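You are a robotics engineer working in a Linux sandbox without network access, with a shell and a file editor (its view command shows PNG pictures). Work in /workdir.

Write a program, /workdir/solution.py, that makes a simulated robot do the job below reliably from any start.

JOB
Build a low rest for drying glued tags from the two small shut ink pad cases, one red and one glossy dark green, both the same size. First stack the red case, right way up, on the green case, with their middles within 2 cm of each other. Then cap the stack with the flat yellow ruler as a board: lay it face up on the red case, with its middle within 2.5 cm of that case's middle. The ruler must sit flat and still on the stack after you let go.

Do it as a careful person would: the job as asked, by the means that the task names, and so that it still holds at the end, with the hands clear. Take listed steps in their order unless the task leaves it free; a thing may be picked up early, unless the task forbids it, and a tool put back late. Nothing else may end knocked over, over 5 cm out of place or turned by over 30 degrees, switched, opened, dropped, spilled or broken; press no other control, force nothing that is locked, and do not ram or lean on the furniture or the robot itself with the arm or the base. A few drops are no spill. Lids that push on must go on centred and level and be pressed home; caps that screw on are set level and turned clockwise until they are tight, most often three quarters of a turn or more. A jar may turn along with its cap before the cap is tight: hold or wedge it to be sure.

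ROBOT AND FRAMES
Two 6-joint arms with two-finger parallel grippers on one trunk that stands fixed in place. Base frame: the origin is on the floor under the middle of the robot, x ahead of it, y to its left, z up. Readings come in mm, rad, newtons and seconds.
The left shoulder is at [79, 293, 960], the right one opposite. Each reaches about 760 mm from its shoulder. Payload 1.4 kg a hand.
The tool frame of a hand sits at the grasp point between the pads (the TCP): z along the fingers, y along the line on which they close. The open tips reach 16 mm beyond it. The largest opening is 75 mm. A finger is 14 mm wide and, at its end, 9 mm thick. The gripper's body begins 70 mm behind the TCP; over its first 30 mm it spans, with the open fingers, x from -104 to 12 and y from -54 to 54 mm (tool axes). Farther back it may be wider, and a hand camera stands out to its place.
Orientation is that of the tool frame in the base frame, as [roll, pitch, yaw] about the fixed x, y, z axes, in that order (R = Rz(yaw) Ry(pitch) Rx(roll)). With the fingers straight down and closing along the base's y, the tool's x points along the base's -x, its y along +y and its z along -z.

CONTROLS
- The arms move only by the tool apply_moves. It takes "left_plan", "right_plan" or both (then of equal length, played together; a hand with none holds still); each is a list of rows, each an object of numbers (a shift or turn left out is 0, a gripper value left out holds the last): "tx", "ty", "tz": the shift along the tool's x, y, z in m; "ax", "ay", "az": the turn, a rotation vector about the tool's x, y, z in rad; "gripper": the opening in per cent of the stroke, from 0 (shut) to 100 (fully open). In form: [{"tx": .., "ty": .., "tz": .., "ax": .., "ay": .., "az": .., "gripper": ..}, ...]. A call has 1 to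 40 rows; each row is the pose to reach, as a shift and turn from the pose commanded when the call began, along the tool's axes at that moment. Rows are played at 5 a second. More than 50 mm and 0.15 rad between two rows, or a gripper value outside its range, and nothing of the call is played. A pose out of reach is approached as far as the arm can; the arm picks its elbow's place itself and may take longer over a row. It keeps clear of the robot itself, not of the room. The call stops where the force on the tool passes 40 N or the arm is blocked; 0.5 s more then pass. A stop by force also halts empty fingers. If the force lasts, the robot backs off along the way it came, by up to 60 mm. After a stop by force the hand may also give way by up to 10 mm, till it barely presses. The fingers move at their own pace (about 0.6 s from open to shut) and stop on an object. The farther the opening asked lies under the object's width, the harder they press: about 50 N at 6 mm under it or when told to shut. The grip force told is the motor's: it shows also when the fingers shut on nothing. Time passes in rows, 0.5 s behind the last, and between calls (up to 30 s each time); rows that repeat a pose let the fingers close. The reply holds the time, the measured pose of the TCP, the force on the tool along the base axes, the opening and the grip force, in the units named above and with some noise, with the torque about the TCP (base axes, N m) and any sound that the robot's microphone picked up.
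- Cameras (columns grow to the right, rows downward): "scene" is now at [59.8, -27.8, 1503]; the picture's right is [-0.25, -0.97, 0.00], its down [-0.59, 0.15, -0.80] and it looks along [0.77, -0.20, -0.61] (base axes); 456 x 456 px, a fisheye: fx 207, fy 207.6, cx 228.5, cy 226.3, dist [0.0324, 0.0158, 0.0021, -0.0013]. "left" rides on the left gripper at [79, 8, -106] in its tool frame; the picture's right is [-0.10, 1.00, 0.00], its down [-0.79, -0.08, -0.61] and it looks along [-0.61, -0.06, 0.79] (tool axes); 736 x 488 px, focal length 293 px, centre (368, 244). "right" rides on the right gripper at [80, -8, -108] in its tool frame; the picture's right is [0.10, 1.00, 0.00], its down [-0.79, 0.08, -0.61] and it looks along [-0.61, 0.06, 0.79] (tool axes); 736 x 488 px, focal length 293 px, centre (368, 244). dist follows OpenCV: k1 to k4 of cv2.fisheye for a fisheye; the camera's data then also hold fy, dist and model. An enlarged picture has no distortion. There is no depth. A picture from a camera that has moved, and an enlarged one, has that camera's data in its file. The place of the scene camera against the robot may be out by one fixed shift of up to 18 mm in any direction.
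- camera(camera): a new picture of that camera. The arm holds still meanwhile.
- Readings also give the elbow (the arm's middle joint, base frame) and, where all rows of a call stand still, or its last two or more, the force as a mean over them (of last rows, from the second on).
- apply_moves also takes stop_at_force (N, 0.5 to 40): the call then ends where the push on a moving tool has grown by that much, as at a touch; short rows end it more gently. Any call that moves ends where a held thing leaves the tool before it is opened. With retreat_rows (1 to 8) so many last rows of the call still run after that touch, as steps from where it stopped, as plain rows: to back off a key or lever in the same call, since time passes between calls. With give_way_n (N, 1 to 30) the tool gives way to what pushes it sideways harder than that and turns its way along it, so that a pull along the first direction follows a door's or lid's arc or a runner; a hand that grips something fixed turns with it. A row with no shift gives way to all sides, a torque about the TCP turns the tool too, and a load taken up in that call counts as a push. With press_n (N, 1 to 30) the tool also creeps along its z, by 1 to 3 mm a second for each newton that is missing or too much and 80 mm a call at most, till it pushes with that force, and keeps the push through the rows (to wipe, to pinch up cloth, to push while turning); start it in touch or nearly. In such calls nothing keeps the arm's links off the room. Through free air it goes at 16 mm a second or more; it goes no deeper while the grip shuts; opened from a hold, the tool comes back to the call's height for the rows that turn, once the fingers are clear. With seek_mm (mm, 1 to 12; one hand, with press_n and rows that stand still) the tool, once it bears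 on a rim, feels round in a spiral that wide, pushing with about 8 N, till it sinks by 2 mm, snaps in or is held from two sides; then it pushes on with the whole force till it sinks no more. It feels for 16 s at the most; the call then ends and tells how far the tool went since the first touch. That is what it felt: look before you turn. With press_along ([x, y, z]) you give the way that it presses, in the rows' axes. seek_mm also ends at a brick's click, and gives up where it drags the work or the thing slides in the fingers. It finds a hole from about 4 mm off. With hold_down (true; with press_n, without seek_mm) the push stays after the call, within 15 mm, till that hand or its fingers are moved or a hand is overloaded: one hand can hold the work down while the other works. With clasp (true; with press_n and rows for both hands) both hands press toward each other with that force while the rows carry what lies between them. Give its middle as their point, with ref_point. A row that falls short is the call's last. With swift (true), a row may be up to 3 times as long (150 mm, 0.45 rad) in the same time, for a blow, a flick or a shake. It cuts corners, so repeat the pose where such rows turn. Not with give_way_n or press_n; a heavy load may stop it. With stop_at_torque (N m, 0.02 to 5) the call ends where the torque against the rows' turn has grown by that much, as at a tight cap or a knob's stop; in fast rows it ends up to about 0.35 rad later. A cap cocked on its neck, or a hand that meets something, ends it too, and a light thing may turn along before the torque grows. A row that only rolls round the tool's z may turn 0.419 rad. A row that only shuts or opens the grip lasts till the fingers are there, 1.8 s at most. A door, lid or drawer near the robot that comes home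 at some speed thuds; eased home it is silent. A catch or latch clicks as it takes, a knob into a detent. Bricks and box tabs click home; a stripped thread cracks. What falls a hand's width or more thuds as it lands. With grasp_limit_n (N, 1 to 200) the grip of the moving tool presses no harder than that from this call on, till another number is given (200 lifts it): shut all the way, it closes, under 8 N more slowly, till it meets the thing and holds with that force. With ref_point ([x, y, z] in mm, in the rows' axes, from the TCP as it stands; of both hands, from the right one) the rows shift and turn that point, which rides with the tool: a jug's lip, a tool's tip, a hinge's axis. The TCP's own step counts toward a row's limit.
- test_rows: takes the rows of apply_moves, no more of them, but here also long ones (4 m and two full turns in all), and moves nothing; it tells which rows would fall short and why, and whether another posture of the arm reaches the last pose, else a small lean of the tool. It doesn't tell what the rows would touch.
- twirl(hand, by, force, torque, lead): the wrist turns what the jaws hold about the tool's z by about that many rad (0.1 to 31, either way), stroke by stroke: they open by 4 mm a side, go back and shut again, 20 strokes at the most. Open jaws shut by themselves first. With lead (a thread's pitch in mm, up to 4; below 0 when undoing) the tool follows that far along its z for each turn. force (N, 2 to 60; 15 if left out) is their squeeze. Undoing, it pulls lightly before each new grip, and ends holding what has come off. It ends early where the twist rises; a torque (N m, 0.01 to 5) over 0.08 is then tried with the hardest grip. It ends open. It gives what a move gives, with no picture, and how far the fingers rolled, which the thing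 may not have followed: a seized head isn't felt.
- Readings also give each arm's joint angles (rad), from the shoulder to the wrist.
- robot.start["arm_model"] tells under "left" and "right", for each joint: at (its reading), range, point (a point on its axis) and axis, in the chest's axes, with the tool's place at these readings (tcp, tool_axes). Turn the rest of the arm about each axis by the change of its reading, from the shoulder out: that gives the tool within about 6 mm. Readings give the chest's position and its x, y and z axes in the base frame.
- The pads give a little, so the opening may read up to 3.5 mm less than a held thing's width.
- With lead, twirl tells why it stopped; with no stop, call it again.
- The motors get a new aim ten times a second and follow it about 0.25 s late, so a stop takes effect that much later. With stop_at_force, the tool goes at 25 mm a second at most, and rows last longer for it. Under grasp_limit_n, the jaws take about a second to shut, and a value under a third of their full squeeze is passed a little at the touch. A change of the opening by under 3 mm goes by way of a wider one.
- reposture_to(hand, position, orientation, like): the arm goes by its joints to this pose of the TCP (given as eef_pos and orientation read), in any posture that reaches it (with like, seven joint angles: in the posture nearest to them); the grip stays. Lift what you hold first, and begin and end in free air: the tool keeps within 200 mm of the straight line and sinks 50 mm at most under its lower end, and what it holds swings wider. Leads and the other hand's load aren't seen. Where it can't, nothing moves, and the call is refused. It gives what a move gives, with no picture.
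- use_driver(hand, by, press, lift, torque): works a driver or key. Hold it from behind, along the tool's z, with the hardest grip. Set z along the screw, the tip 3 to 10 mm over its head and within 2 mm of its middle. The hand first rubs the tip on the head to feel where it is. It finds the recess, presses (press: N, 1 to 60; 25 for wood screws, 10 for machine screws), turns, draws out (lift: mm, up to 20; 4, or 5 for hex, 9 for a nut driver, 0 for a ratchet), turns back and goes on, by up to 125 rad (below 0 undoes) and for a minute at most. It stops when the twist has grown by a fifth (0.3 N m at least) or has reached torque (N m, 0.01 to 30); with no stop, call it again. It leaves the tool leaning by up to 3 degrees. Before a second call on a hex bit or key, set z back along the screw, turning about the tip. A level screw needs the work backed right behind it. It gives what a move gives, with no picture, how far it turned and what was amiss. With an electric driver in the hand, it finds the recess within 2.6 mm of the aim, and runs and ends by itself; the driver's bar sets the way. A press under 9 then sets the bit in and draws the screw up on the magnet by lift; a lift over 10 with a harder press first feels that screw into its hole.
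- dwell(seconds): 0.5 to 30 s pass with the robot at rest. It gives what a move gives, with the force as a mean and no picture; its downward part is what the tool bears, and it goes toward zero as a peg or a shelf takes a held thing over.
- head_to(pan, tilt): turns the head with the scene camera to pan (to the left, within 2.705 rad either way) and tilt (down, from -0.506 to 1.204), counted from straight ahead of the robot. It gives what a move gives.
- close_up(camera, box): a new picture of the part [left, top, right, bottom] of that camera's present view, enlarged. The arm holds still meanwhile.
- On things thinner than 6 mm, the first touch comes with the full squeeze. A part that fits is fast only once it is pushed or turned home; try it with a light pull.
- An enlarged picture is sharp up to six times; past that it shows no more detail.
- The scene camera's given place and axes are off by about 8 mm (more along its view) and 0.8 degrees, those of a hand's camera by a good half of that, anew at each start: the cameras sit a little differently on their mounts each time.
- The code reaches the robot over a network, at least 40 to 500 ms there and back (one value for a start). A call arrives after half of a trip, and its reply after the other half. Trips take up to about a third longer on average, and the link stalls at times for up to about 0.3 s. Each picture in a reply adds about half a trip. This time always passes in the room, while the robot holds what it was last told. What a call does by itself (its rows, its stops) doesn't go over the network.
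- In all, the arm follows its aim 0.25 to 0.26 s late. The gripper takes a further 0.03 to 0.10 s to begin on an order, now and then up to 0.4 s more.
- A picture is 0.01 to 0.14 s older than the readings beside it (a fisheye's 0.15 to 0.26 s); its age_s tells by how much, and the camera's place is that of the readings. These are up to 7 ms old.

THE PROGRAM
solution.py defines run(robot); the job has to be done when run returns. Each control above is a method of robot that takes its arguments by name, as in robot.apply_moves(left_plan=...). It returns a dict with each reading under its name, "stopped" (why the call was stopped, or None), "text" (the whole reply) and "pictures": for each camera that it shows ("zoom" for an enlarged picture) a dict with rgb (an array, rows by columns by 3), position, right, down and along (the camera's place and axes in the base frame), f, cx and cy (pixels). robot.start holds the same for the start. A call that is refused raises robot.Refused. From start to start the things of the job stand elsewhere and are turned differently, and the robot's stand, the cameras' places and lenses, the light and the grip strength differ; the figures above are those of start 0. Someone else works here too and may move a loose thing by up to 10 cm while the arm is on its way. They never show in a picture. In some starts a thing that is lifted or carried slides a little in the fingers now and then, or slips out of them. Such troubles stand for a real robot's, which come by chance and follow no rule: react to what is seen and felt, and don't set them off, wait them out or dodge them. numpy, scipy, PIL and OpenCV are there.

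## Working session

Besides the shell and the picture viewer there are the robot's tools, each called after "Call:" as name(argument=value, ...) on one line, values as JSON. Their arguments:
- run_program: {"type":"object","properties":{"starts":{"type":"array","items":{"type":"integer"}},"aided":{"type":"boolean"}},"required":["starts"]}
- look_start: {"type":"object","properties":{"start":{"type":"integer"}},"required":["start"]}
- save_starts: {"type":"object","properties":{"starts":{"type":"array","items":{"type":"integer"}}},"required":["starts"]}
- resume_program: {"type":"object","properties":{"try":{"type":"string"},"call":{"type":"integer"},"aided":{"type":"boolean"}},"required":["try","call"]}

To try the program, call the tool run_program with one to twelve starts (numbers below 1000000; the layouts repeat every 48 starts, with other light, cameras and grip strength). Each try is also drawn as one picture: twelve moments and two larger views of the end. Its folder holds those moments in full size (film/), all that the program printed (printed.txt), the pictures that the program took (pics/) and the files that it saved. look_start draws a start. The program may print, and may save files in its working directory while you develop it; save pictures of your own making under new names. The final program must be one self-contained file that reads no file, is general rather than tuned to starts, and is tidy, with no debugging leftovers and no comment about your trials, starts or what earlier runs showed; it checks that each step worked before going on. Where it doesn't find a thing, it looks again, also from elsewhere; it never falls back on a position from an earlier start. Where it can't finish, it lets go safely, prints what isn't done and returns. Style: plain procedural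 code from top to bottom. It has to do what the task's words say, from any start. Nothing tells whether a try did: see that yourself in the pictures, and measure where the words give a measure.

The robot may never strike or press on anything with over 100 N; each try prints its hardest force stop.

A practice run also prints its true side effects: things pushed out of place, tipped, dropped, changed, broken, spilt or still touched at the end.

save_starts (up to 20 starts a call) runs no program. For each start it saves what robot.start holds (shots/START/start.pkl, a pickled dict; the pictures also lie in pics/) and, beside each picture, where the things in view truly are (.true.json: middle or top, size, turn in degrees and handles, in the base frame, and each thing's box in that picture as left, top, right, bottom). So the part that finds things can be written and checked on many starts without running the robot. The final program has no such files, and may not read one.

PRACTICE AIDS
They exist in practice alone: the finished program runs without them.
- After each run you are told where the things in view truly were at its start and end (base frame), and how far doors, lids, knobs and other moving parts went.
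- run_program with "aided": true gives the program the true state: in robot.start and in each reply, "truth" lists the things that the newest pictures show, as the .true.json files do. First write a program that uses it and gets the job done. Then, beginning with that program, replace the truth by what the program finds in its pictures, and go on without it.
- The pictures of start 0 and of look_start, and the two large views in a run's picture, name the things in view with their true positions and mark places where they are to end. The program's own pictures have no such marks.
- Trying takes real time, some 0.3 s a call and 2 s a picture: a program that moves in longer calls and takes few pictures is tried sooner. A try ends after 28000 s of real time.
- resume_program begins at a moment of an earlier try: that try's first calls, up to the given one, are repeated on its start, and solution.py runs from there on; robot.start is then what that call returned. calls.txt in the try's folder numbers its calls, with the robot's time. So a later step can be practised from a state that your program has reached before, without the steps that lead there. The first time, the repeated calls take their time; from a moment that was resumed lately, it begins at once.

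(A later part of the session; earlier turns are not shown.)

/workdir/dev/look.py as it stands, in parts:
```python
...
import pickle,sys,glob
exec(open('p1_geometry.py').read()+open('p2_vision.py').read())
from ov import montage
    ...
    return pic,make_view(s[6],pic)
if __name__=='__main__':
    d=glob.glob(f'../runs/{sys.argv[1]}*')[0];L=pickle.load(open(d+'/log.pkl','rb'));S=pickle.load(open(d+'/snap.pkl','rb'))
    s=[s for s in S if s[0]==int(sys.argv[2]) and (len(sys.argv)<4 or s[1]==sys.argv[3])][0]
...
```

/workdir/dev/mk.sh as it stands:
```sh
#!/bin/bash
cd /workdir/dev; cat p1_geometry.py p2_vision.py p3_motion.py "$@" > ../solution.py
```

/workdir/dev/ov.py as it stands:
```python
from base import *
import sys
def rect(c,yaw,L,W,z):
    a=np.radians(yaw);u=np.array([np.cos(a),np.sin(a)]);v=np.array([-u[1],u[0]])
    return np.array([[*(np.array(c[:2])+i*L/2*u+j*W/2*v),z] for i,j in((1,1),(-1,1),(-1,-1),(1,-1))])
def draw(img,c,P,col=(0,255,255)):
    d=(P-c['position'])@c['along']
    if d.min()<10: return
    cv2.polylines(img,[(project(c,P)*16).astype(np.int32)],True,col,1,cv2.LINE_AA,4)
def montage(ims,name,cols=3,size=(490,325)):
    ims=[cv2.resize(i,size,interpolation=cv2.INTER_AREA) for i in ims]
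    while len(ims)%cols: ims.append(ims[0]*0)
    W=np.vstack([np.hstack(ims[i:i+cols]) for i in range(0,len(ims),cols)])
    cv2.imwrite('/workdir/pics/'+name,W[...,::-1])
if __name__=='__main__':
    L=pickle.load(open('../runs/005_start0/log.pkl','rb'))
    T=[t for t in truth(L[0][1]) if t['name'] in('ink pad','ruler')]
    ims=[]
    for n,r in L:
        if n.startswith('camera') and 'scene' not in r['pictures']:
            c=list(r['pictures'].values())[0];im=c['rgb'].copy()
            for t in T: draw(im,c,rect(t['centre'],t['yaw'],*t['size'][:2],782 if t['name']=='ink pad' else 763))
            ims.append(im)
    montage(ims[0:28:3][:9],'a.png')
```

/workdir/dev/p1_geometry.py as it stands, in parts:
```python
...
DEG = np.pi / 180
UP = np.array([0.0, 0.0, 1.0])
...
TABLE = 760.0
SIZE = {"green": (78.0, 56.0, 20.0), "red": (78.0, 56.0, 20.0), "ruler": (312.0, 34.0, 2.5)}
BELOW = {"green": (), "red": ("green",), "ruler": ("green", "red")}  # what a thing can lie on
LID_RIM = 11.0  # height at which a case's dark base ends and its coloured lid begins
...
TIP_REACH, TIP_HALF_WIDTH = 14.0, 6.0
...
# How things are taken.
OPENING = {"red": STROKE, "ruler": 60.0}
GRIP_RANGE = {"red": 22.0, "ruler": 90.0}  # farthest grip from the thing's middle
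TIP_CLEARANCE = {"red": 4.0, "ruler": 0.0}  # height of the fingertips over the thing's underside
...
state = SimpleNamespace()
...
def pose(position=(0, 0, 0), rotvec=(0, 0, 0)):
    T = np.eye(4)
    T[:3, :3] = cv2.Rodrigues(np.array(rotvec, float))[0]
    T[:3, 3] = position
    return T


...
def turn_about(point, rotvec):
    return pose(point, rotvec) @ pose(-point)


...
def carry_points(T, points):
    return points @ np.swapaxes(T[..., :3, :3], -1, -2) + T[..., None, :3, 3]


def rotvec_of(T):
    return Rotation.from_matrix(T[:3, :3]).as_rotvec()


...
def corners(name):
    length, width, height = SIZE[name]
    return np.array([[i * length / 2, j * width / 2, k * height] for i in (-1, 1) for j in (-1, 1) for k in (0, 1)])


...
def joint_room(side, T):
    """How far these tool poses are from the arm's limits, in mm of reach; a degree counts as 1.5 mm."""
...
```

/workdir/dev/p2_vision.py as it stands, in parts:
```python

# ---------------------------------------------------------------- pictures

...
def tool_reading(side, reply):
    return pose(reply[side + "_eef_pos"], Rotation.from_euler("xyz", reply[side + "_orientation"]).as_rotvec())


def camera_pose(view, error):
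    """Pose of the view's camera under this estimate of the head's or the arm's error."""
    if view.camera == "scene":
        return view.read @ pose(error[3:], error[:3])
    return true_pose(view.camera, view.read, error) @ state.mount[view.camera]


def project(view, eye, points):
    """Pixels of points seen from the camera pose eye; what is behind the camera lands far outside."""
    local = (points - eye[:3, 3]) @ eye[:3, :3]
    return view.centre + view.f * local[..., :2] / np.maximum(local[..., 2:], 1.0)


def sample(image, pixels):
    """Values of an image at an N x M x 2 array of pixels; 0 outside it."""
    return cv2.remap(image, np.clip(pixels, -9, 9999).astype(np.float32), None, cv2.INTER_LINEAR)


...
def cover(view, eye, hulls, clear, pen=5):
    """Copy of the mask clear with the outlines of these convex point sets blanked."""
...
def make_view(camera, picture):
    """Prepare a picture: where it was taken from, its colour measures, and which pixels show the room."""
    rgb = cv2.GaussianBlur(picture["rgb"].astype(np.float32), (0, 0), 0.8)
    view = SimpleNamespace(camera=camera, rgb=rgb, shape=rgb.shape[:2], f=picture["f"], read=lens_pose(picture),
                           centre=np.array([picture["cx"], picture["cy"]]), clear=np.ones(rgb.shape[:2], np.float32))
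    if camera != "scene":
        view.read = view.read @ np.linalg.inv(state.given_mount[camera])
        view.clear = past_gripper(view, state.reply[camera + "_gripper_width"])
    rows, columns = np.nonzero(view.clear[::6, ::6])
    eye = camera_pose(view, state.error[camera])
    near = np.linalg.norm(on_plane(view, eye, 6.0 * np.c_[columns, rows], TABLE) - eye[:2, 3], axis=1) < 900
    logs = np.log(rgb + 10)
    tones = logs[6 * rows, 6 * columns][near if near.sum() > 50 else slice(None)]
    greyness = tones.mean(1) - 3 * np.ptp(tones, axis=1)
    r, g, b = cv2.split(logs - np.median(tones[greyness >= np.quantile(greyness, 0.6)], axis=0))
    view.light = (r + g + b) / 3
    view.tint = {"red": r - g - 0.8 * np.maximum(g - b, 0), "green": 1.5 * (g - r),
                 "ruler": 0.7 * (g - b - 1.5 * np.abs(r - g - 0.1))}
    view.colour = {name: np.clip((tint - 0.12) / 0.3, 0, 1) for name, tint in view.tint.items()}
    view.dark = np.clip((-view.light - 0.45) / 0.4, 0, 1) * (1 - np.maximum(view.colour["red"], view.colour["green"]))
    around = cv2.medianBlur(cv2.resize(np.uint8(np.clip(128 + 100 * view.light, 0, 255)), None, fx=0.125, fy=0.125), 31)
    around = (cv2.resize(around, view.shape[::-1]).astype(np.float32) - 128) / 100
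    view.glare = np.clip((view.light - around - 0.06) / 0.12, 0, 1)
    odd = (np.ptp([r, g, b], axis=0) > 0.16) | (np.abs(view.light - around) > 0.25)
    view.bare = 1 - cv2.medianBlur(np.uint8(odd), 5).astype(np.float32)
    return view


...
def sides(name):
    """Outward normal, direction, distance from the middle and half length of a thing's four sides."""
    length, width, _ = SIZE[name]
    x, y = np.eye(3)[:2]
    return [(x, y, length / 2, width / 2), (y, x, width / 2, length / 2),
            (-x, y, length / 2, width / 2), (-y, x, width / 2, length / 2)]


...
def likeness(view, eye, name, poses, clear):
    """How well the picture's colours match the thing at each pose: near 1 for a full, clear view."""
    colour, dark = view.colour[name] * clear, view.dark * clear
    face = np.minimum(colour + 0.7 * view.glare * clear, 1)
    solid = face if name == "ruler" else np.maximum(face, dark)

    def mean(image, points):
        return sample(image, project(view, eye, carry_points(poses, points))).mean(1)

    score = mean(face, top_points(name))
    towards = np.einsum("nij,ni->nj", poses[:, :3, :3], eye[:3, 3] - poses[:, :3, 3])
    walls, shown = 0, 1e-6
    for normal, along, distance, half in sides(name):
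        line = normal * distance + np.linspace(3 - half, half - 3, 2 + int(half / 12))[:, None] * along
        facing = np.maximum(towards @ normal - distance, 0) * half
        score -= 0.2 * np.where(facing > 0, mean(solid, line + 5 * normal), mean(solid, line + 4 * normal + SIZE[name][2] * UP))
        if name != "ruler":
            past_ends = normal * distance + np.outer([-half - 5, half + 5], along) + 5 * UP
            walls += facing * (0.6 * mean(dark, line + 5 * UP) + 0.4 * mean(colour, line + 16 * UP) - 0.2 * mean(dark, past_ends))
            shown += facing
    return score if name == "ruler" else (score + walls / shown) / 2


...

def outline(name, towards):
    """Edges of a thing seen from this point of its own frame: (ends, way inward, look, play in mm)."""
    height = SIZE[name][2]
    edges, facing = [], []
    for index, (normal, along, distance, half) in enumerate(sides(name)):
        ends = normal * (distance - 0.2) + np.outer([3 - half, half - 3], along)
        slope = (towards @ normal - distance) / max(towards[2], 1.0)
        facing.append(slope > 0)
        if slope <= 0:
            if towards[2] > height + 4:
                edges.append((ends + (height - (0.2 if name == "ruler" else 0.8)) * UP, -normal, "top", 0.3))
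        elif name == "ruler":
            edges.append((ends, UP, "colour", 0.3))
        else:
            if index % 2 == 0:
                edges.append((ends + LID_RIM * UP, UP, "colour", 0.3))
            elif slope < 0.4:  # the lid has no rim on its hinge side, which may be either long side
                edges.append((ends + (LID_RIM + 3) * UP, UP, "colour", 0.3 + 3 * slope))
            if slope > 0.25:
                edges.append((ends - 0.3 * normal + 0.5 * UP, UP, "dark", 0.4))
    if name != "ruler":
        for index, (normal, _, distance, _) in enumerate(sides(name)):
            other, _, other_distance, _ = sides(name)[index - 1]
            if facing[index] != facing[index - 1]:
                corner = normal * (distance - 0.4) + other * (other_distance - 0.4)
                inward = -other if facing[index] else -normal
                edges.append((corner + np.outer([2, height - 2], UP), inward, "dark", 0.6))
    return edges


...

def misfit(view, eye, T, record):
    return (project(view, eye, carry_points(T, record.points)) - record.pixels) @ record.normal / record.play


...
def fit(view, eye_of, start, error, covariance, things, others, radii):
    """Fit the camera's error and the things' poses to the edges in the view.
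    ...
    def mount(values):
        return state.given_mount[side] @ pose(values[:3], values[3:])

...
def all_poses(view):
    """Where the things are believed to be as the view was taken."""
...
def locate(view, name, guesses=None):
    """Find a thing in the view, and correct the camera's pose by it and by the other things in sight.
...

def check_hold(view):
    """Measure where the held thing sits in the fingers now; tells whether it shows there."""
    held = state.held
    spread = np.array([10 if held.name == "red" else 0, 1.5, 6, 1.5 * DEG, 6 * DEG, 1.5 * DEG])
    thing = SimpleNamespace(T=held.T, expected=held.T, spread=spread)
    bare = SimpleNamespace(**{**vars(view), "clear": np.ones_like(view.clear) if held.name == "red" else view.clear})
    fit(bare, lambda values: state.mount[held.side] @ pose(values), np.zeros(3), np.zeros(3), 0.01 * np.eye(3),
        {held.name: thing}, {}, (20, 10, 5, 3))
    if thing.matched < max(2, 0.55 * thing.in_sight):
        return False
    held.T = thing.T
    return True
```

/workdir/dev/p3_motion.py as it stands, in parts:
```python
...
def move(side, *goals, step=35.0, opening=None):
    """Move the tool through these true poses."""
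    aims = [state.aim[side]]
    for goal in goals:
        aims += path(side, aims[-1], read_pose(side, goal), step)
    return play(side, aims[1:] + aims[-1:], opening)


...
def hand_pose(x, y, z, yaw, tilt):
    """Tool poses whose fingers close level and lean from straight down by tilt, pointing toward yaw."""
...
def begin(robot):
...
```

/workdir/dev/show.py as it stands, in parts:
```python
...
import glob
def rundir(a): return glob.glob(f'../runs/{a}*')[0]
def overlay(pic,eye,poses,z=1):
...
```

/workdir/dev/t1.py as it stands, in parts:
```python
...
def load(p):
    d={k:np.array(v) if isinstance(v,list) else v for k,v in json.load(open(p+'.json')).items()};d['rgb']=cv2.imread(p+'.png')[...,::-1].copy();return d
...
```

```bash
cd /workdir/dev; cp p2_vision.py p2_old.txt; python - <<'E'
s=open('p2_vision.py').read()
old=s[s.index('def outline(name, towards):'):s.index('def misfit(')]
new='''def ruler_outline(towards):
    """Edges of the ruler, whose rim is rounded, seen from this point of its own frame."""
    radius, edges = SIZE["ruler"][2] / 2, []
    for normal, along, distance, half in sides("ruler"):
        rim = normal * (distance - radius) + radius * UP
        out = normal * max(towards[2] - radius, 1.0) - UP * ((towards - rim) @ normal)
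        out /= np.linalg.norm(out)
        edges.append((rim + radius * out + np.outer([3 - half, half - 3], along), -out, "rim", 0.4))
    return edges


def outline(name, towards):
    """Edges of a thing seen from this point of its own frame: (ends, way inward, look, play in mm)."""
    if name == "ruler":
        return ruler_outline(towards)
    height = SIZE[name][2]
    edges, facing = [], []
    for index, (normal, along, distance, half) in enumerate(sides(name)):
        ends = normal * (distance - 0.2) + np.outer([3 - half, half - 3], along)
        slope = (towards @ normal - distance) / max(towards[2], 1.0)
        facing.append(slope > 0)
        if slope <= 0:
            if towards[2] > height + 4:
                edges.append((ends + (height - 0.8) * UP, -normal, "top", 0.3))
        else:
            if index % 2 == 0:
                edges.append((ends + LID_RIM * UP, UP, "colour", 0.3))
            elif slope < 0.4:  # the lid has no rim on its hinge side, which may be either long side
                edges.append((ends + (LID_RIM + 3) * UP, UP, "colour", 0.3 + 3 * slope))
            if slope > 0.25:
                edges.append((ends - 0.3 * normal + 0.5 * UP, UP, "dark", 0.4))
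    for index, (normal, _, distance, _) in enumerate(sides(name)):
        other, _, other_distance, _ = sides(name)[index - 1]
        if facing[index] != facing[index - 1]:
            corner = normal * (distance - 0.4) + other * (other_distance - 0.4)
            inward = -other if facing[index] else -normal
            edges.append((corner + np.outer([2, height - 2], UP), inward, "dark", 0.6))
    return edges


def edge_samples(view, eye, ends, T, clear, count):
    """Points of an edge, and their pixels, spread evenly over what the picture shows of it; None if that is too little."""
    points = ends[0] + np.linspace(0, 1, 300)[:, None] * (ends[1] - ends[0])
    pixels = project(view, eye, carry_points(T, points))
    inside = (pixels > 3).all(1) & (pixels < np.array(view.shape[::-1]) - 4).all(1)
    shown = inside & (sample(clear, pixels[None])[0] > 0.99)
    length = np.cumsum(shown * np.linalg.norm(np.gradient(pixels, axis=0), axis=1))
    if shown.mean() < 0.1 or length[-1] < 9:
        return None
    chosen = np.searchsorted(length, (np.arange(count) + 0.5) / count * length[-1])
    return points[chosen], pixels[chosen]


def find_edge(view, eye, name, edge, T, clear, radius):
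    """Look for an edge within radius pixels of where it should be.

    Gives None if it is out of sight, else a record whose pixels are None if nothing is there.
    """
    ends, inward, look, play = edge
    count = 24
    samples = edge_samples(view, eye, ends, T, clear, count)
    if samples is None:
        return None
    points, pixels = samples
    run = pixels[-1] - pixels[0]
    share = (pixels - pixels[0]) @ run / (run @ run)
    normal = np.array([run[1], -run[0]]) / np.linalg.norm(run)
    if (project(view, eye, carry_points(T, points[:1] + inward))[0] - pixels[0]) @ normal > 0:
        normal = -normal
    record = SimpleNamespace(name=name, normal=normal, pixels=None)

    offsets = np.arange(-radius - 4, radius + 5)
    across = np.clip(pixels[:, None] + offsets[:, None] * normal, 0, np.array(view.shape[::-1]) - 1)

    def slope(image):
        return np.gradient(sample(image, across), axis=1)

    if look == "dark":
        strength = np.maximum(slope(view.light), 0) / 0.15
    elif look == "rim":
        strength = np.maximum(np.maximum(-slope(np.minimum(view.tint[name], 0.4)) / 0.05, -1.5 * slope(view.face[name])), 0)
    else:
        strength = np.maximum(-slope(view.tint[name]), 0) / 0.1
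        if look == "top":
            strength += 1.5 * np.maximum(-slope(view.glare), 0)
    lean = int(min(1.5 * radius, 0.15 * np.linalg.norm(run))) + 1
    middle, skew = np.meshgrid(np.arange(4, len(offsets) - 4), np.arange(-lean, lean + 1), indexing="ij")
    lines = np.clip(np.rint(middle[..., None] + skew[..., None] * (share - 0.5)).astype(int), 0, len(offsets) - 1)
    rows = np.arange(count)
    scores = (strength / (1 + strength))[rows, lines].mean(-1) * (1 - 0.3 * (offsets[middle] / (radius + 1)) ** 2)
    line = lines[np.unravel_index(scores.argmax(), scores.shape)]
    strong = strength[rows, line] > 0.25
    if strong.sum() < count / 3:
        return record

    window = np.clip(line[:, None] + np.arange(-3, 4), 0, len(offsets) - 1)
    change = slope(view.rgb)[rows[:, None], window]
    change = (change * change.sum(1, keepdims=True)).sum(-1)
    change = np.maximum(change - 0.35 * change.max(1, keepdims=True), 0) + 1e-9
    found = (change * offsets[window]).sum(1) / change.sum(1)
    weights = strong.astype(float)
    scatter = 0.4 + (look == "rim") * 0.1 * view.f / ((carry_points(T, points) - eye[:3, 3]) @ eye[:3, 2])
    for _ in range(3):
        coefficients = np.polyfit(share, found, 1, w=weights)
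        weights = strong / np.hypot(1, (np.polyval(coefficients, share) - found) / scatter)
    pair = np.nonzero(weights > 0.4)[0]
    if len(pair) >= count / 3:
        pair = pair[[len(pair) // 8, -1 - len(pair) // 8]]
        record.points = points[pair]
        record.pixels = pixels[pair] + np.polyval(coefficients, share[pair])[:, None] * normal
        record.play = 0.25 + play * view.f / ((carry_points(T, record.points) - eye[:3, 3]) @ eye[:3, 2])
    return record


'''
s=s.replace(old,new)
s=s.replace('''    odd = (np.ptp''','''    view.face = {name: np.minimum(colour + 0.7 * view.glare, 1) for name, colour in view.colour.items()}
    odd = (np.ptp''')
s=s.replace('''    colour, dark = view.colour[name] * clear, view.dark * clear
    face = np.minimum(colour + 0.7 * view.glare * clear, 1)
''','''    colour, dark, face = view.colour[name] * clear, view.dark * clear, view.face[name] * clear
''')
s=s.replace("{held.name: thing}, {}, (20, 10, 5, 3))","{held.name: thing}, {}, (20, 10, 5, 3) if held.name == \"red\" else (50, 20, 8, 4))")
open('p2_vision.py','w').write(s)
s=open('p1_geometry.py').read()
s=s.replace('(312.0, 34.0, 2.5)','(312.0, 34.0, 3.0)').replace('"ruler": 90.0}','"ruler": 60.0}')
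open('p1_geometry.py','w').write(s)
E
cat > reg.py <<'E'
# regression over snapshots: python reg.py [-a] [-n name] RUN...
import pickle,sys,glob,copy,time
from multiprocessing import Pool
exec(open('p1_geometry.py').read()+open('p2_vision.py').read())
np.set_printoptions(suppress=True,linewidth=200,precision=1)
A=sys.argv[1:];ALL='-a' in A;A=[a for a in A if a!='-a'];NAME=None
if '-n' in A: i=A.index('-n');NAME=A[i+1];del A[i:i+2]
def one(d):
    cv2.setNumThreads(1)
    L=pickle.load(open(d+'/log.pkl','rb'));S=pickle.load(open(d+'/snap.pkl','rb'));out=[];n=f=0
    for s in S:
        vars(state).update(copy.deepcopy(s[5]));pic=list(L[s[0]][2]['pictures'].values())[0]
        name=state.held.name if s[1]=='held' else s[1]
        if NAME and NAME not in (name,s[1]): continue
        v=make_view(s[6],pic);n+=1
        if s[1]=='held':
            ok=check_hold(v);T=state.held.T;new=all_poses(v)[name]
            txt=f'inhand {np.linalg.inv(T)[:3,3]} pitch {np.arctan2(T[2,0],T[0,0])/DEG:.1f} yaw {np.arcsin(T[1,0])/DEG:.1f} roll {np.arcsin(T[1,2])/DEG:.1f}'
        else:
            ok=locate(v,s[1],s[7]);new=state.things.get(name);txt=''
        dd=0
        if ok and s[2]:
            e=camera_pose(v,state.error[v.camera]);dT=np.linalg.inv(np.linalg.inv(s[3])@s[4][name])@np.linalg.inv(e)@new
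            dd=max(np.linalg.norm(dT[:3,3])/3,np.linalg.norm(rotvec_of(dT))/DEG/2);txt+=f' diff {dT[:3,3]} {rotvec_of(dT)/DEG}'
        f+=not ok
        if ALL or ok!=s[2] or not ok or dd>1: out.append(f'  {s[0]} {s[6]} {s[1]} was {s[2]} now {ok} {txt}')
    return f'{d[8:]}: {n} looks, {f} failed\n'+'\n'.join(out)
if __name__=='__main__':
    D=[d for a in A for d in sorted(glob.glob(f'../runs/{a}*')) if glob.glob(d+'/snap.pkl')]
    with Pool(4) as p:
        for r in p.imap(one,D): print(r.strip())
E
nproc; OMP_NUM_THREADS=1 python reg.py -a -n ruler 011 012 | sed 's/  */ /g; s/\[ /[/g'
```

```text
2
011_start1: 11 looks, 0 failed
 8 scene ruler was True now True diff [-0.1 0. -0.2] [-0. -0. 0.1]
 59 left ruler was True now True diff [-0.2 0.5 0.4] [-0.4 -0.2 0.1]
 61 left ruler was True now True diff [1.1 -0.5 2.2] [0.8 0.3 0.1]
 63 left ruler was True now True diff [0. 0.1 0. ] [-0.1 0. -0.1]
 73 left ruler was True now True diff [0.1 -0. 0.2] [-0.1 -0. 0. ]
 75 left held was True now True inhand [43.7 -0.3 15.9] pitch -40.9 yaw -0.5 roll 0.8 diff [-0. 0.2 -0.2] [0. -0.2 -0.1]
 80 left held was True now True inhand [44.2 0. 15.2] pitch -43.0 yaw -0.6 roll 0.8 diff [2.5 -0.5 -0.1] [0.1 -0.1 0.2]
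 82 left held was True now True inhand [47.2 0.1 14.7] pitch -44.6 yaw -0.1 roll 0.4 diff [2.7 -0.1 -0.2] [0.1 -0.1 0.1]
 84 left held was True now True inhand [49.9 0. 15.1] pitch -44.8 yaw -0.2 roll 0.2 diff [7.5 0.1 0.2] [0.2 0. -0. ]
 89 left held was True now True inhand [57.4 -0.1 15.5] pitch -44.8 yaw -0.1 roll 0.1 diff [-6.4 0. -0.6] [-0.1 -0.3 0. ]
 96 left ruler was True now True diff [1.7 0.1 0. ] [-0. 0. 0.]
012_start1: 45 looks, 1 failed
 8 scene ruler was True now True diff [-0.1 0. -0.2] [-0. -0. 0.1]
 10 left ruler was True now True diff [-0.2 0.5 0.3] [0. -0.2 0.1]
 12 left ruler was True now True diff [1.5 0.1 0.5] [-0. -0.1 -0.2]
 14 left ruler was True now True diff [-0.1 -0. 0. ] [-0.1 0.1 0.1]
 24 left ruler was True now True diff [-7.2 0.1 0.4] [-0.2 0. -0. ]
 26 left held was True now True inhand [27.4 -0.3 15.4] pitch -46.3 yaw 0.3 roll -0.3 diff [-0. 0.1 -0.1] [0. -0.1 -0.1]
 31 left held was False now True inhand [27.1 0.6 12.6] pitch -44.6 yaw -0.1 roll 0.2
 33 left held was True now True inhand [27.1 0.6 12.8] pitch -44.8 yaw -0.1 roll 0.3 diff [0. 0.1 -0.1] [-0.1 -0.2 -0.1]
 35 left held was False now True inhand [28.7 0.9 15.8] pitch -49.9 yaw -0.1 roll 0.4
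 37 left held was True now True inhand [28.7 0.2 15.9] pitch -49.9 yaw 0.4 roll 0.4 diff [1. 3. -10.5] [-0.5 -10.1 -3.6]
 49 left held was False now True inhand [26.9 0.1 17.1] pitch -41.0 yaw 0.3 roll 1.0
 56 left ruler was True now True diff [0.7 -0.2 0.5] [-0. -0.1 -0. ]
 58 left ruler was True now True diff [1.9 0.1 0.4] [-0. 0. -0.1]
 60 left ruler was True now True diff [-0. 0.1 0. ] [-0. 0. -0.1]
 70 left ruler was True now True diff [0. 0. 0.1] [-0.1 0. 0. ]
 72 left held was False now True inhand [44.1 0.1 15.7] pitch -41.5 yaw 0.8 roll 0.2
 77 left held was True now True inhand [43.4 0.7 11.6] pitch -38.4 yaw 0.3 roll -0.4 diff [-0.2 -0. 3.8] [-0.6 -1.7 -1.6]
 79 left held was True now True inhand [43.1 0.9 11.6] pitch -38.5 yaw 0.0 roll -0.4 diff [0. 0.1 2.2] [-1. -1.1 -1. ]
 81 left held was True now True inhand [40. 3. 15.9] pitch -20.6 yaw 4.2 roll -0.3 diff [-0.2 1.2 10.7] [-1.2 16. -5.6]
 83 left held was True now True inhand [44.2 0.1 15.7] pitch -41.1 yaw 0.8 roll 0.3 diff [0.1 -0.4 1.3] [0.4 -0.7 -0.2]
 93 left held was False now True inhand [44.2 -0.2 15.7] pitch -41.1 yaw 0.9 roll -0.0
 100 left ruler was True now True diff [0.4 0. 0.1] [-0. -0. 0.]
 102 left ruler was True now True diff [0.9 0.1 0.3] [-0. -0. -0.1]
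 104 left ruler was True now True diff [-0. 0.1 0. ] [-0. 0. 0.]
 115 left ruler was False now True 
 121 left ruler was True now True diff [1.4 -0.1 0.5] [-0.1 -0.1 -0. ]
 123 left ruler was True now True diff [0.8 0.4 0. ] [0. -0. -0.2]
 134 left ruler was False now True 
 140 left ruler was True now True diff [0.7 -0.3 1.5] [-0.2 0.1 0.2]
 142 left ruler was True now True diff [0.1 -0. 0.1] [-0. 0. -0.]
 153 left ruler was True now True diff [0.1 0.1 0.1] [-0.1 0.1 0. ]
 155 left held was True now True inhand [61.9 1.4 9.2] pitch -15.4 yaw -0.6 roll 0.3 diff [0.4 -2.5 13.1] [-0.5 6.4 1.2]
 160 left held was True now False inhand [62.9 0.3 15.4] pitch -21.8 yaw 0.7 roll 0.8
 162 left held was True now True inhand [63. 2.2 5.3] pitch -12.5 yaw -1.3 roll -0.4 diff [0. -4.3 20.5] [-1.2 9.5 2.1]
 164 left held was True now True inhand [63. 2.2 5.3] pitch -12.5 yaw -1.3 roll -0.4 diff [-0.1 -4.3 20.2] [-1.1 9.4 2.1]
 166 left held was True now True inhand [62.2 1.2 9.7] pitch -15.3 yaw -0.7 roll 0.3 diff [-0. -2.6 12.8] [-0.5 6.6 1.3]
 177 left held was True now True inhand [62.4 1.4 8.8] pitch -15.5 yaw -0.8 roll 0.1 diff [0.3 -2.9 15. ] [-0.6 7.4 1.4]
 184 left ruler was True now True diff [-1.6 -0.1 0.2] [-0. 0. 0.2]
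 186 left ruler was True now True diff [0.1 -0.1 -0.2] [0. 0. 0.]
 188 left ruler was True now True diff [0.2 -0.3 0.3] [0. 0.1 0.2]
 199 left ruler was True now True diff [0.5 -0.1 0.3] [0. 0. -0.]
 201 left held was True now True inhand [106. -0.1 21. ] pitch -11.9 yaw 1.2 roll -0.7 diff [-0. 0.2 -0.7] [-0.5 0. -0. ]
 206 left held was True now True inhand [107.5 0.1 21.8] pitch -15.3 yaw 0.8 roll 0.0 diff [-0. 0.4 -0.1] [0. 0.1 0.1]
 208 left held was True now True inhand [107.5 0.4 21.9] pitch -15.3 yaw 0.8 roll 0.1 diff [0. 0.3 -0.2] [0.1 0.1 0.1]
 210 left held was True now True inhand [98.9 -1. 64.7] pitch -6.3 yaw 5.3 roll 0.3 diff [-0.2 -0.2 1.8] [0. 1.2 0.1]
```

```bash
cd /workdir/dev; python look.py 012 155 held; cp ../pics/a.png ../pics/b.png;  python look.py 012 81 held; python - <<'E'
import cv2,numpy as np
a=cv2.imread('/workdir/pics/a.png');b=cv2.imread('/workdir/pics/b.png')
cv2.imwrite('/workdir/pics/a.png',cv2.resize(np.hstack([b,a]),None,fx=.7,fy=.7,interpolation=cv2.INTER_AREA))
E
```

```text
fit [] [-0. -0.  0.]
   ruler [-57.2   2.   25.3] 179.4 3 3 like 0.51 merit 0.94 [0.7200000286102295, 0.8700000047683716] rim:- rim[ 0.5 -0.3] rim[-0.2  0.1] rim[ 1.8 -1. ]
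held True
fit [] [ 0. -0.  0.]
   ruler [-31.9   0.1  29. ] -175.9 2 3 like 0.32 merit 0.75 [0.5199999809265137, 0.8299999833106995] rim:- rim:no rim[-0.1 -0.1] rim[ 2.1 -1.2]
held True
```

View /workdir/pics/a.png

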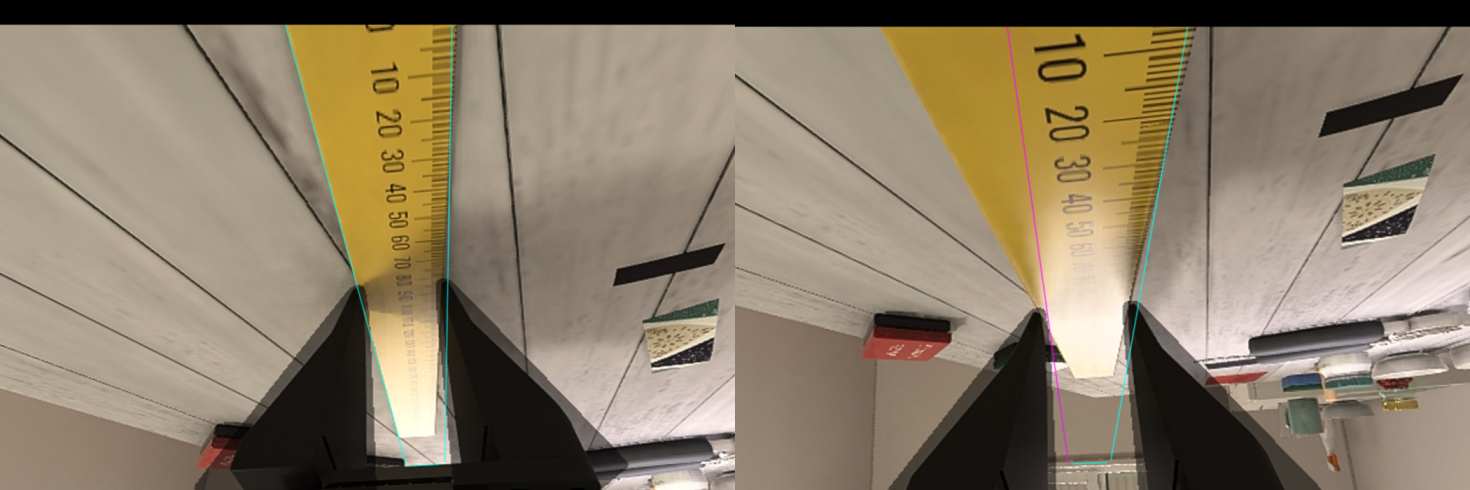

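```bash
cd /workdir/dev; python - <<'E'
s=open('p2_vision.py').read()
old=s[s.index('def check_hold(view):'):]
new='''def likest_hold(view, name, T):
    """The pose, turned and slid from T in the fingers, at which the held thing covers most of its colour."""
    eye, everywhere = state.mount[view.camera], np.ones(view.shape, np.float32)
    gain = (view.colour[name] + view.face[name] - 1) * view.clear
    if name == "red":
        gain = np.maximum(gain, view.dark * view.clear - 0.5)
    pad = np.array([0, 0, TIP_REACH - 3 if name == "ruler" else 0])

    def covered(option):
        return -(gain * cover(view, eye, [carry_points(option, corners(name))], everywhere, 1)).sum()

    for angles in (np.arange(-24, 25, 3), np.arange(-2, 3)):
        T = max((turn_about(pad, [0, angle * DEG, 0]) @ T for angle in sorted(angles, key=abs)), key=covered)
    return T


def check_hold(view):
    """Measure where the held thing sits in the fingers now; tells whether it shows there."""
    held = state.held
    spread = np.array([10 if held.name == "red" else 0, 1.5, 6, 1.5 * DEG, 6 * DEG, 1.5 * DEG])
    bare = SimpleNamespace(**{**vars(view), "clear": np.ones_like(view.clear) if held.name == "red" else view.clear})
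    for start in (held.T, likest_hold(view, held.name, held.T))[held.name == "ruler":]:
        thing = SimpleNamespace(T=start, expected=start, spread=spread)
        fit(bare, lambda values: state.mount[held.side] @ pose(values), np.zeros(3), np.zeros(3), 0.01 * np.eye(3),
            {held.name: thing}, {}, (20, 10, 5, 3) if held.name == "red" else (12, 6, 4))
        if thing.matched >= max(2, 0.55 * thing.in_sight):
            held.T = thing.T
            return True
    return False
'''
s=s.replace(old,new)
open('p2_vision.py','w').write(s)
E
sed -i 's/Pool(4)/Pool(2)/' reg.py
time OMP_NUM_THREADS=1 python reg.py -a -n held 011 012 | sed 's/  */ /g; s/\[ /[/g; s/ diff.*//'
```

```text
011_start1: 10 looks, 0 failed
 24 right held was True now True inhand [-7.7 0. 19.8] pitch 152.3 yaw 0.2 roll 0.1
 29 right held was True now True inhand [-7.7 0.1 19.7] pitch 152.3 yaw 0.2 roll 0.1
 31 right held was True now True inhand [-7.7 0.1 19.7] pitch 152.3 yaw 0.2 roll -0.0
 33 right held was True now True inhand [-7.4 0.2 19.6] pitch 152.2 yaw 0.4 roll 0.0
 45 right held was True now True inhand [-7.5 0.2 19.7] pitch 152.3 yaw 0.2 roll -0.0
 75 left held was True now True inhand [43.6 -0.3 16. ] pitch -41.0 yaw -0.5 roll 0.8
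 80 left held was True now True inhand [44.1 -0.1 15.3] pitch -42.9 yaw -0.6 roll 0.8
 82 left held was True now True inhand [47. 0.2 14.7] pitch -44.6 yaw -0.2 roll 0.4
 84 left held was True now True inhand [50.1 -0.1 15. ] pitch -44.9 yaw -0.0 roll 0.2
 89 left held was True now True inhand [58.1 -0.1 15.4] pitch -44.8 yaw -0.1 roll 0.2
012_start1: 22 looks, 1 failed
 26 left held was True now True inhand [27.4 -0.2 15.3] pitch -46.1 yaw 0.2 roll -0.3
 31 left held was False now True inhand [27.2 0.5 12.6] pitch -44.6 yaw -0.1 roll -0.0
 33 left held was True now True inhand [27.2 0.5 12.7] pitch -44.8 yaw -0.1 roll 0.0
 35 left held was False now True inhand [28.1 1. 15.8] pitch -49.9 yaw -0.2 roll 0.3
 37 left held was True now True inhand [28.1 0.4 16. ] pitch -49.9 yaw 0.2 roll 0.4
 49 left held was False now True inhand [28.6 0.3 17.1] pitch -41.0 yaw 0.4 roll 1.5
 72 left held was False now True inhand [44.2 0.1 15.6] pitch -41.5 yaw 0.8 roll 0.2
 77 left held was True now True inhand [43.4 0.8 11.5] pitch -38.4 yaw 0.3 roll -0.1
 79 left held was True now True inhand [43. -0.4 16.3] pitch -37.1 yaw -1.2 roll 0.2
 81 left held was True now True inhand [43.1 1. 11.1] pitch -38.2 yaw -0.1 roll -1.0
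 83 left held was True now False inhand [42.7 0.3 15. ] pitch -36.6 yaw -1.4 roll 0.5
 93 left held was False now True inhand [44.3 -0.2 15.6] pitch -41.1 yaw 0.9 roll -0.0
 155 left held was True now True inhand [63.1 0.2 15.4] pitch -21.2 yaw 0.7 roll 0.8
 160 left held was True now True inhand [63. 0.2 15.3] pitch -21.6 yaw 0.8 roll 0.8
 162 left held was True now True inhand [63. 0.2 15.2] pitch -21.5 yaw 0.8 roll 0.8
 164 left held was True now True inhand [63.1 0.2 15.2] pitch -21.6 yaw 0.8 roll 0.7
 166 left held was True now True inhand [63.1 0.1 15.5] pitch -21.5 yaw 0.7 roll 0.7
 177 left held was True now True inhand [63.3 0.2 15.5] pitch -22.3 yaw 0.7 roll 0.8
 201 left held was True now True inhand [105.5 -0.1 19.9] pitch -12.0 yaw 1.2 roll -0.2
 206 left held was True now True inhand [106.4 -0.1 20.1] pitch -15.7 yaw 0.8 roll -0.0
 208 left held was True now True inhand [107.1 0.3 21.2] pitch -15.5 yaw 0.8 roll 0.3
 210 left held was True now True inhand [121.1 -1.5 64.7] pitch -5.3 yaw 5.3 roll 0.0
real	0m4.634s
user	0m5.817s
sys	0m0.646s
```

```bash
cd /workdir/dev; cat > two.sh <<'E'
#!/bin/bash
# two.sh "RUN CALL name" ... : side-by-side look.py pictures
i=0; for a in "$@"; do python look.py $a | cut -c1-220; cp ../pics/a.png /tmp/two$i.png; i=$((i+1)); done
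python - $i <<'P'
import cv2,numpy as np,sys
n=int(sys.argv[1]);I=[cv2.resize(cv2.imread(f'/tmp/two{i}.png'),(750,500),interpolation=cv2.INTER_AREA) for i in range(n)]
if n%2: I.append(I[0]*0)
cv2.imwrite('/workdir/pics/a.png',np.vstack([np.hstack(I[i:i+2]) for i in range(0,len(I),2)]))
P
E
chmod +x two.sh; ./two.sh "012 77 held" "012 79 held" "012 83 held" "012 31 held"
```

```text
fit [] [-0. -0. -0.]
   ruler [-26.9   0.6  36. ] -179.8 3 3 like 0.47 merit 0.93 [0.6800000071525574, 0.8700000047683716] rim:- rim[ 1.2 -0.8] rim[-0.1 -0.2] rim[ 1.  -1.1]
held True
fit [] [ 0.  0. -0.]
   ruler [-24.5   0.4  39. ] 178.9 2 3 like 0.55 merit 0.77 [0.6600000262260437, 0.8700000047683716] rim:- rim[-0.  0.] rim[ 0.1 -0.1] rim:no
held True
fit [] [-0.  0. -0.]
   ruler [-25.8   1.4  37.3] 178.4 1 3 like 0.47 merit 0.00 0 rim:- rim[ 0. -0.] rim:no rim:no
held False
fit [] [-0. -0.  0.]
   ruler [-10.5   0.5  28. ] 180.0 3 3 like 0.41 merit 0.93 [0.6499999761581421, 0.8600000143051147] rim:- rim[ 0.8 -0.5] rim[ 0.7 -0.5] rim[0.3 0.1]
held True
```

View /workdir/pics/a.png

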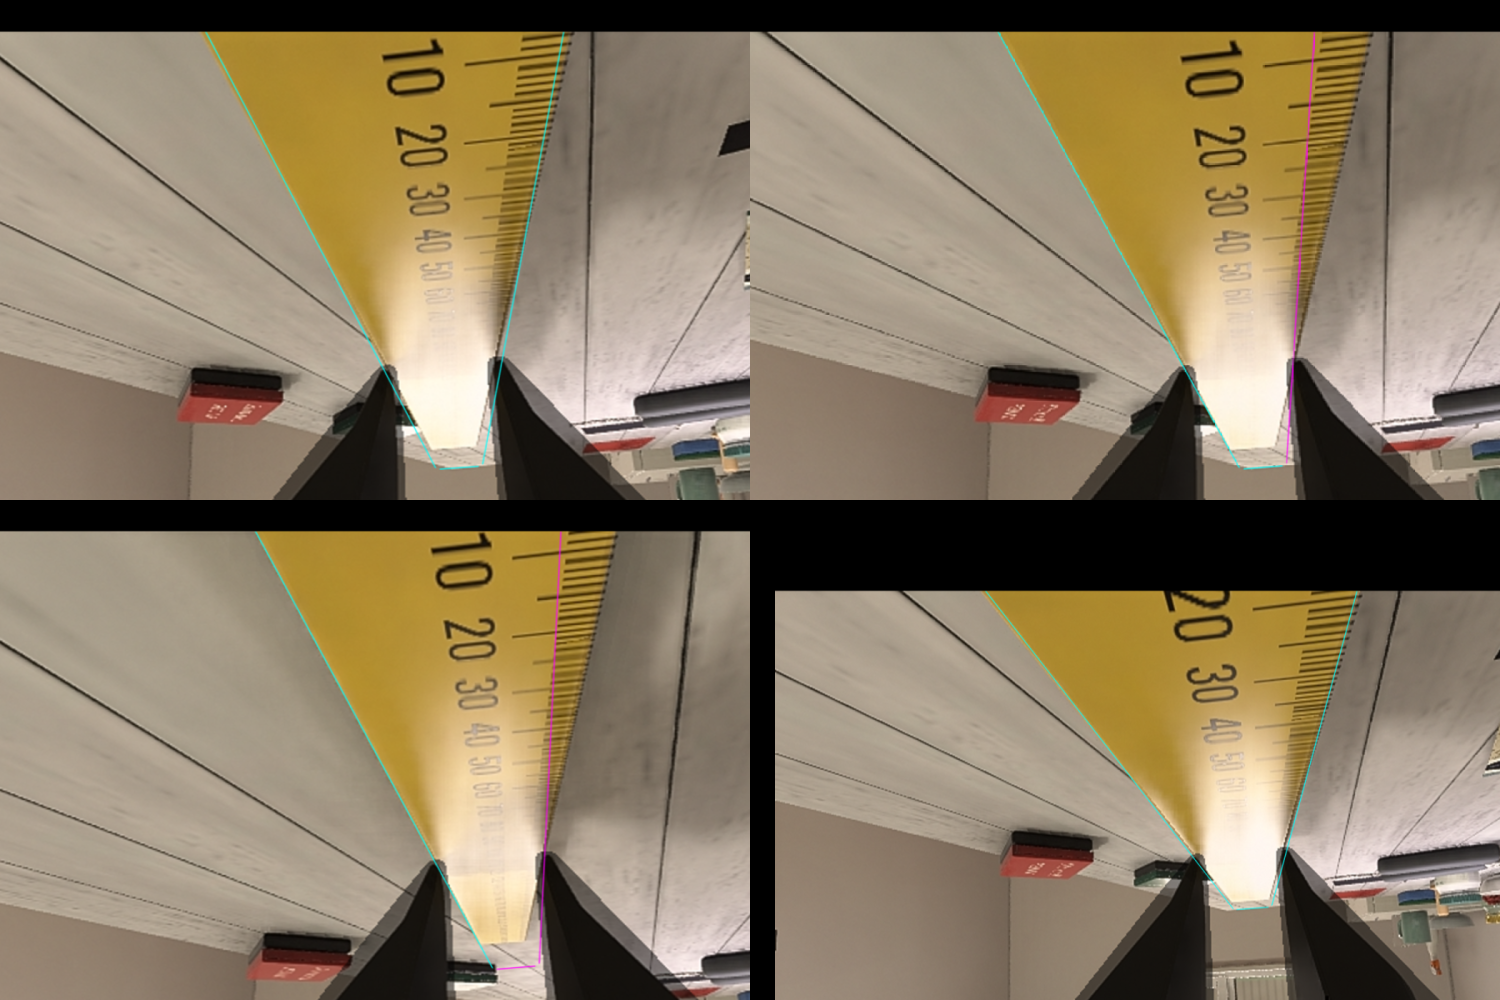

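```bash
cd /workdir/dev; python - <<'E'
import pickle,glob,re,collections
C=collections.Counter()
for f in glob.glob('../runs/0*/log.pkl'):
    for l in pickle.load(open(f,'rb')):
        r=l[-1]
        for line in r.get('text','').split('\n'):
            if not re.match(r'(left|right|time|chest|head)',line): C[re.sub(r'[-0-9.]+','#',line)[:260]]+=1
        if r.get('stopped'): C['STOP '+r['stopped']]+=1
for k,v in C.most_common(25): print(v,k)
print([k for k in r if k!='pictures'])
E
```

```text
253 taken
121 # times; it has an f, cx and cy of its own
72 stops so far: #, the hardest at # N
1 stopped in row # (right hand): the held thing left the tool; the commanded pose is now the measured one
1 STOP stopped in row 12 (right hand): the held thing left the tool; the commanded pose is now the measured one
1 stopped in row # (left hand): the force on the tool passed its limit at # N (the readings are from after the stop); the commanded pose is now the measured one
1 STOP stopped in row 2 (left hand): the force on the tool passed its limit at 43 N (the readings are from after the stop); the commanded pose is now the measured one
1 stopped in row # (left hand): the held thing left the tool; the commanded pose is now the measured one
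1 STOP stopped in row 9 (left hand): the held thing left the tool; the commanded pose is now the measured one
['stopped', 'text', '2.44 times; it has an f, cx and cy of its own', 'truth']
```

```bash
cd /workdir/dev; python - <<'E'
s=open('p2_vision.py').read()
s=s.replace('''        out = normal * max(towards[2] - radius, 1.0) - UP * ((towards - rim) @ normal)
        out /= np.linalg.norm(out)
        edges.append((rim + radius * out + np.outer([3 - half, half - 3], along), -out, "rim", 0.4))
''','''        out = normal * max(towards[2] - radius, 1.0) - UP * ((towards - rim) @ normal)
        out /= np.linalg.norm(out)
        if distance < half or out[2] < np.cos(18 * DEG):  # the far end can't be made out at a grazing angle
            edges.append((rim + radius * out + np.outer([3 - half, half - 3], along), -out, "rim", 0.4))
''')
s=s.replace("for start in (held.T, likest_hold(view, held.name, held.T))[held.name == \"ruler\":]:","for start in (held.T, likest_hold(view, held.name, held.taken))[held.name == \"ruler\":]:")
open('p2_vision.py','w').write(s)
E
cat > e6.py <<'E'

def run(robot):
    begin(robot)
    def rep(t): print(t,'aim',state.aim['right'][:3,3],'read',tool_reading('right',state.reply)[:3,3],[l for l in state.reply['text'].split('\n') if not l.startswith(('left','right','chest','head','time'))],state.reply['stopped'])
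    move('right',hand_pose(450,-250,900,0,0.0));rep('a')
    move('right',hand_pose(640,-250,900,0,0.0));rep('far')
    move('right',hand_pose(450,-250,900,0,0.0));rep('back')
    move('right',hand_pose(400,-250,900,2.6,0.0));rep('roll')
    move('right',hand_pose(450,-250,900,0,0.0));rep('back')
    move('right',hand_pose(560,-250,900,0,0.0));rep('far')
    move('right',hand_pose(450,-250,900,0,0.0));rep('back')
E
./mk.sh p4_plan.py e6.py dbg.py
```

```text
(no output)
```

Call:
run_program(starts=[1])

```text
start 1: the program ran to its end; ended at 20 s after 9 calls; force stops 0; side effects: none; picture: runs/013_start1/film.png
truly, at the start (base frame, mm): ink pad middle [441.0, -57.0, 768.0], turned -96.0 degrees; ink pad middle [580.0, -112.0, 768.0], turned 173.0 degrees; ruler middle [503.0, 141.0, 761.0], turned -54.0 degrees; red ink pad lid middle [439.0, -56.0, 778.0], turned to -0.0 degrees (shut 0.0, open 150.0); green ink pad lid middle [580.0, -110.0, 778.0], turned to -0.0 degrees (shut 0.0, open 150.0); card scrap middle [445.0, 325.0, 760.0], turned -31.0 degrees; black card strip middle [564.0, 246.0, 760.0]; gift tag middle [336.0, 435.0, 760.0], turned 53.0 degrees; patterned paper strip middle [637.0, 210.0, 761.0]; gift tag middle [276.0, 488.0, 760.0], turned 40.0 degrees; journal card middle [421.0, 506.0, 760.0], turned -49.0 degrees
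truly, at the end (base frame, mm): ink pad middle [441.0, -57.0, 768.0], turned -96.0 degrees; ink pad middle [580.0, -112.0, 768.0], turned 173.0 degrees; ruler middle [503.0, 141.0, 761.0], turned -54.0 degrees; red ink pad lid middle [439.0, -56.0, 778.0], turned to -0.0 degrees (shut 0.0, open 150.0); green ink pad lid middle [580.0, -110.0, 778.0], turned to -0.0 degrees (shut 0.0, open 150.0); card scrap middle [445.0, 325.0, 760.0], turned -31.0 degrees; black card strip middle [564.0, 246.0, 760.0]; gift tag middle [336.0, 435.0, 760.0], turned 53.0 degrees; patterned paper strip middle [637.0, 210.0, 761.0]; gift tag middle [276.0, 488.0, 760.0], turned 40.0 degrees; journal card middle [421.0, 506.0, 760.0], turned -49.0 degrees
truly, parts that move: red ink pad lid turns from 0 (shut) to 150 (open) degrees: -0 at the start, -0 to -0 on the way, -0 at the end; green ink pad lid turns from 0 (shut) to 150 (open) degrees: -0 at the start, -0 to -0 on the way, -0 at the end
a aim [ 450. -250.  900.] read [ 450.2 -251.1  902.5] [] None
far aim [ 640. -250.  900.] read [ 509.4 -249.7  891.8] [] None
back aim [ 450. -250.  900.] read [ 313.8 -251.2  892.8] [] None
roll aim [ 400. -250.  900.] read [ 275.8 -245.   899.4] [] None
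back aim [ 450. -250.  900.] read [ 322.7 -251.3  898.6] [] None
far aim [ 560. -250.  900.] read [ 429.7 -266.6  901.5] [] None
back aim [ 450. -250.  900.] read [ 324. -253.  897.] [] None
```

```bash
cd /workdir/dev; python - <<'E'
import pickle
exec(open('p1_geometry.py').read()+open('p2_vision.py').read())
np.set_printoptions(suppress=True,linewidth=200,precision=3)
L=pickle.load(open('../runs/013_start1/log.pkl','rb'))
state.error={'right':np.zeros(7)}
for l in L: r=l[2];print(r['right_eef_pos'],r['right_orientation'],r['right_joint angles'],joint_room('right',tool_reading('right',r)))
m=L[0][2]['arm_model']['right']
for j in (m['joints'] if isinstance(m,dict) and 'joints' in m else m): print(j)
E
cat reach.py | head -30; grep -l test_rows *.py
```

```text
[357.6, -163.4, 932.9] [3.136, -0.003, -3.14] [0.377, 0.38, 0.0, 1.559, 1.204, 1.564, 0.375] 28.54040572392379
[450.2, -251.1, 902.5] [3.138, 0.007, 3.138] [0.112, 0.67, 0.0, 1.236, 1.229, 1.569, 0.115] 26.380959240559868
[509.4, -249.7, 891.8] [-3.142, -0.024, 3.14] [0.101, 1.093, 0.0, 0.522, 1.552, 1.569, 0.103] -1.2816180151892809
[313.8, -251.2, 892.8] [-3.14, -0.028, -3.14] [0.161, 0.197, 0.0, 1.965, 1.007, 1.567, 0.159] 45.52949043631541
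[281.3, -247.4, 899.8] [-3.13, -0.003, -0.888] [0.421, -0.192, 0.0, 2.323, 0.998, 1.571, -1.833] 19.477732273412
[275.8, -245.0, 899.4] [-3.138, -0.007, -0.669] [0.429, -0.241, 0.0, 2.361, 1.012, 1.576, -2.044] 1.4036058579222164
[315.4, -252.0, 898.8] [-3.135, 0.011, -2.915] [0.195, 0.162, 0.0, 1.976, 0.993, 1.578, -0.031] 46.69333348620389
[322.7, -251.3, 898.6] [-3.14, 0.007, 3.032] [0.143, 0.187, 0.0, 1.948, 1.002, 1.574, 0.253] 45.99309626227751
[429.7, -266.6, 901.5] [-3.138, 0.012, 3.021] [0.07, 0.571, 0.0, 1.4, 1.161, 1.576, 0.19] 32.23459901458754
[324.0, -253.0, 897.0] [-3.138, 0.0, 3.025] [0.138, 0.199, 0.0, 1.939, 1.004, 1.574, 0.255] 45.83093100262051
at
range
point
axis
slides
tcp
tool_axes
import pickle,numpy as np
from kin import *
st=pickle.load(open('../shots/0/start.pkl','rb'))
m=arm_model(st,'right')
for q in ([0,0,0,0,np.pi/2,0],[0,np.pi/2,0,0,np.pi/2,0]):
    p,R,J,P=fk(m,np.array(q),True); print(P.round(1),p.round(1),R.round(2))
for z in (790,):
  print('z',z,' max distance from shoulder axis; rows tilt, cols az rel')
  azs=(0,20,40,60,80,100,120,140)
  print('   ',azs)
  for t in (-50,-35,-20,0,10,20,30,35,40,45,50,55,60):
    row=[]
    for a in azs:
        best=0
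        for r in range(800,300,-5):
            q,e=ik(m,np.array([60+r,-300,z]),tool_R(np.radians(a),np.radians(t)),elbow_min=0.35)
            if e<1: best=r;break
        row.append(best)
    print(t,row)
```

```bash
cd /workdir/dev; cat > e6.py <<'E'

def run(robot):
    begin(robot)
    move('right',hand_pose(650,-300,900,0,0.8))
    for tilt,z,az in((0.85,800,0),(0.7,800,0.6),(0.3,780,0)):
        back=np.linalg.inv(state.aim['right']);rows=[];room=[]
        for r in np.arange(400,760,1.5):
            T=hand_pose(60+r,-300,z,az,tilt);m=joint_room('right',T)
            if -5<m<9 and len(rows)<30:
                s=back@T;rows.append(dict(zip(("tx", "ty", "tz", "ax", "ay", "az"), np.r_[s[:3, 3] / 1000, rotvec_of(s)].tolist())));room.append(round(float(m),1))
        print(room,robot.test_rows(right_plan=rows)['text'][:500])
    print(robot.start['arm_model']['right']['range'])
E
./mk.sh p4_plan.py e6.py dbg.py
```

```text
(no output)
```

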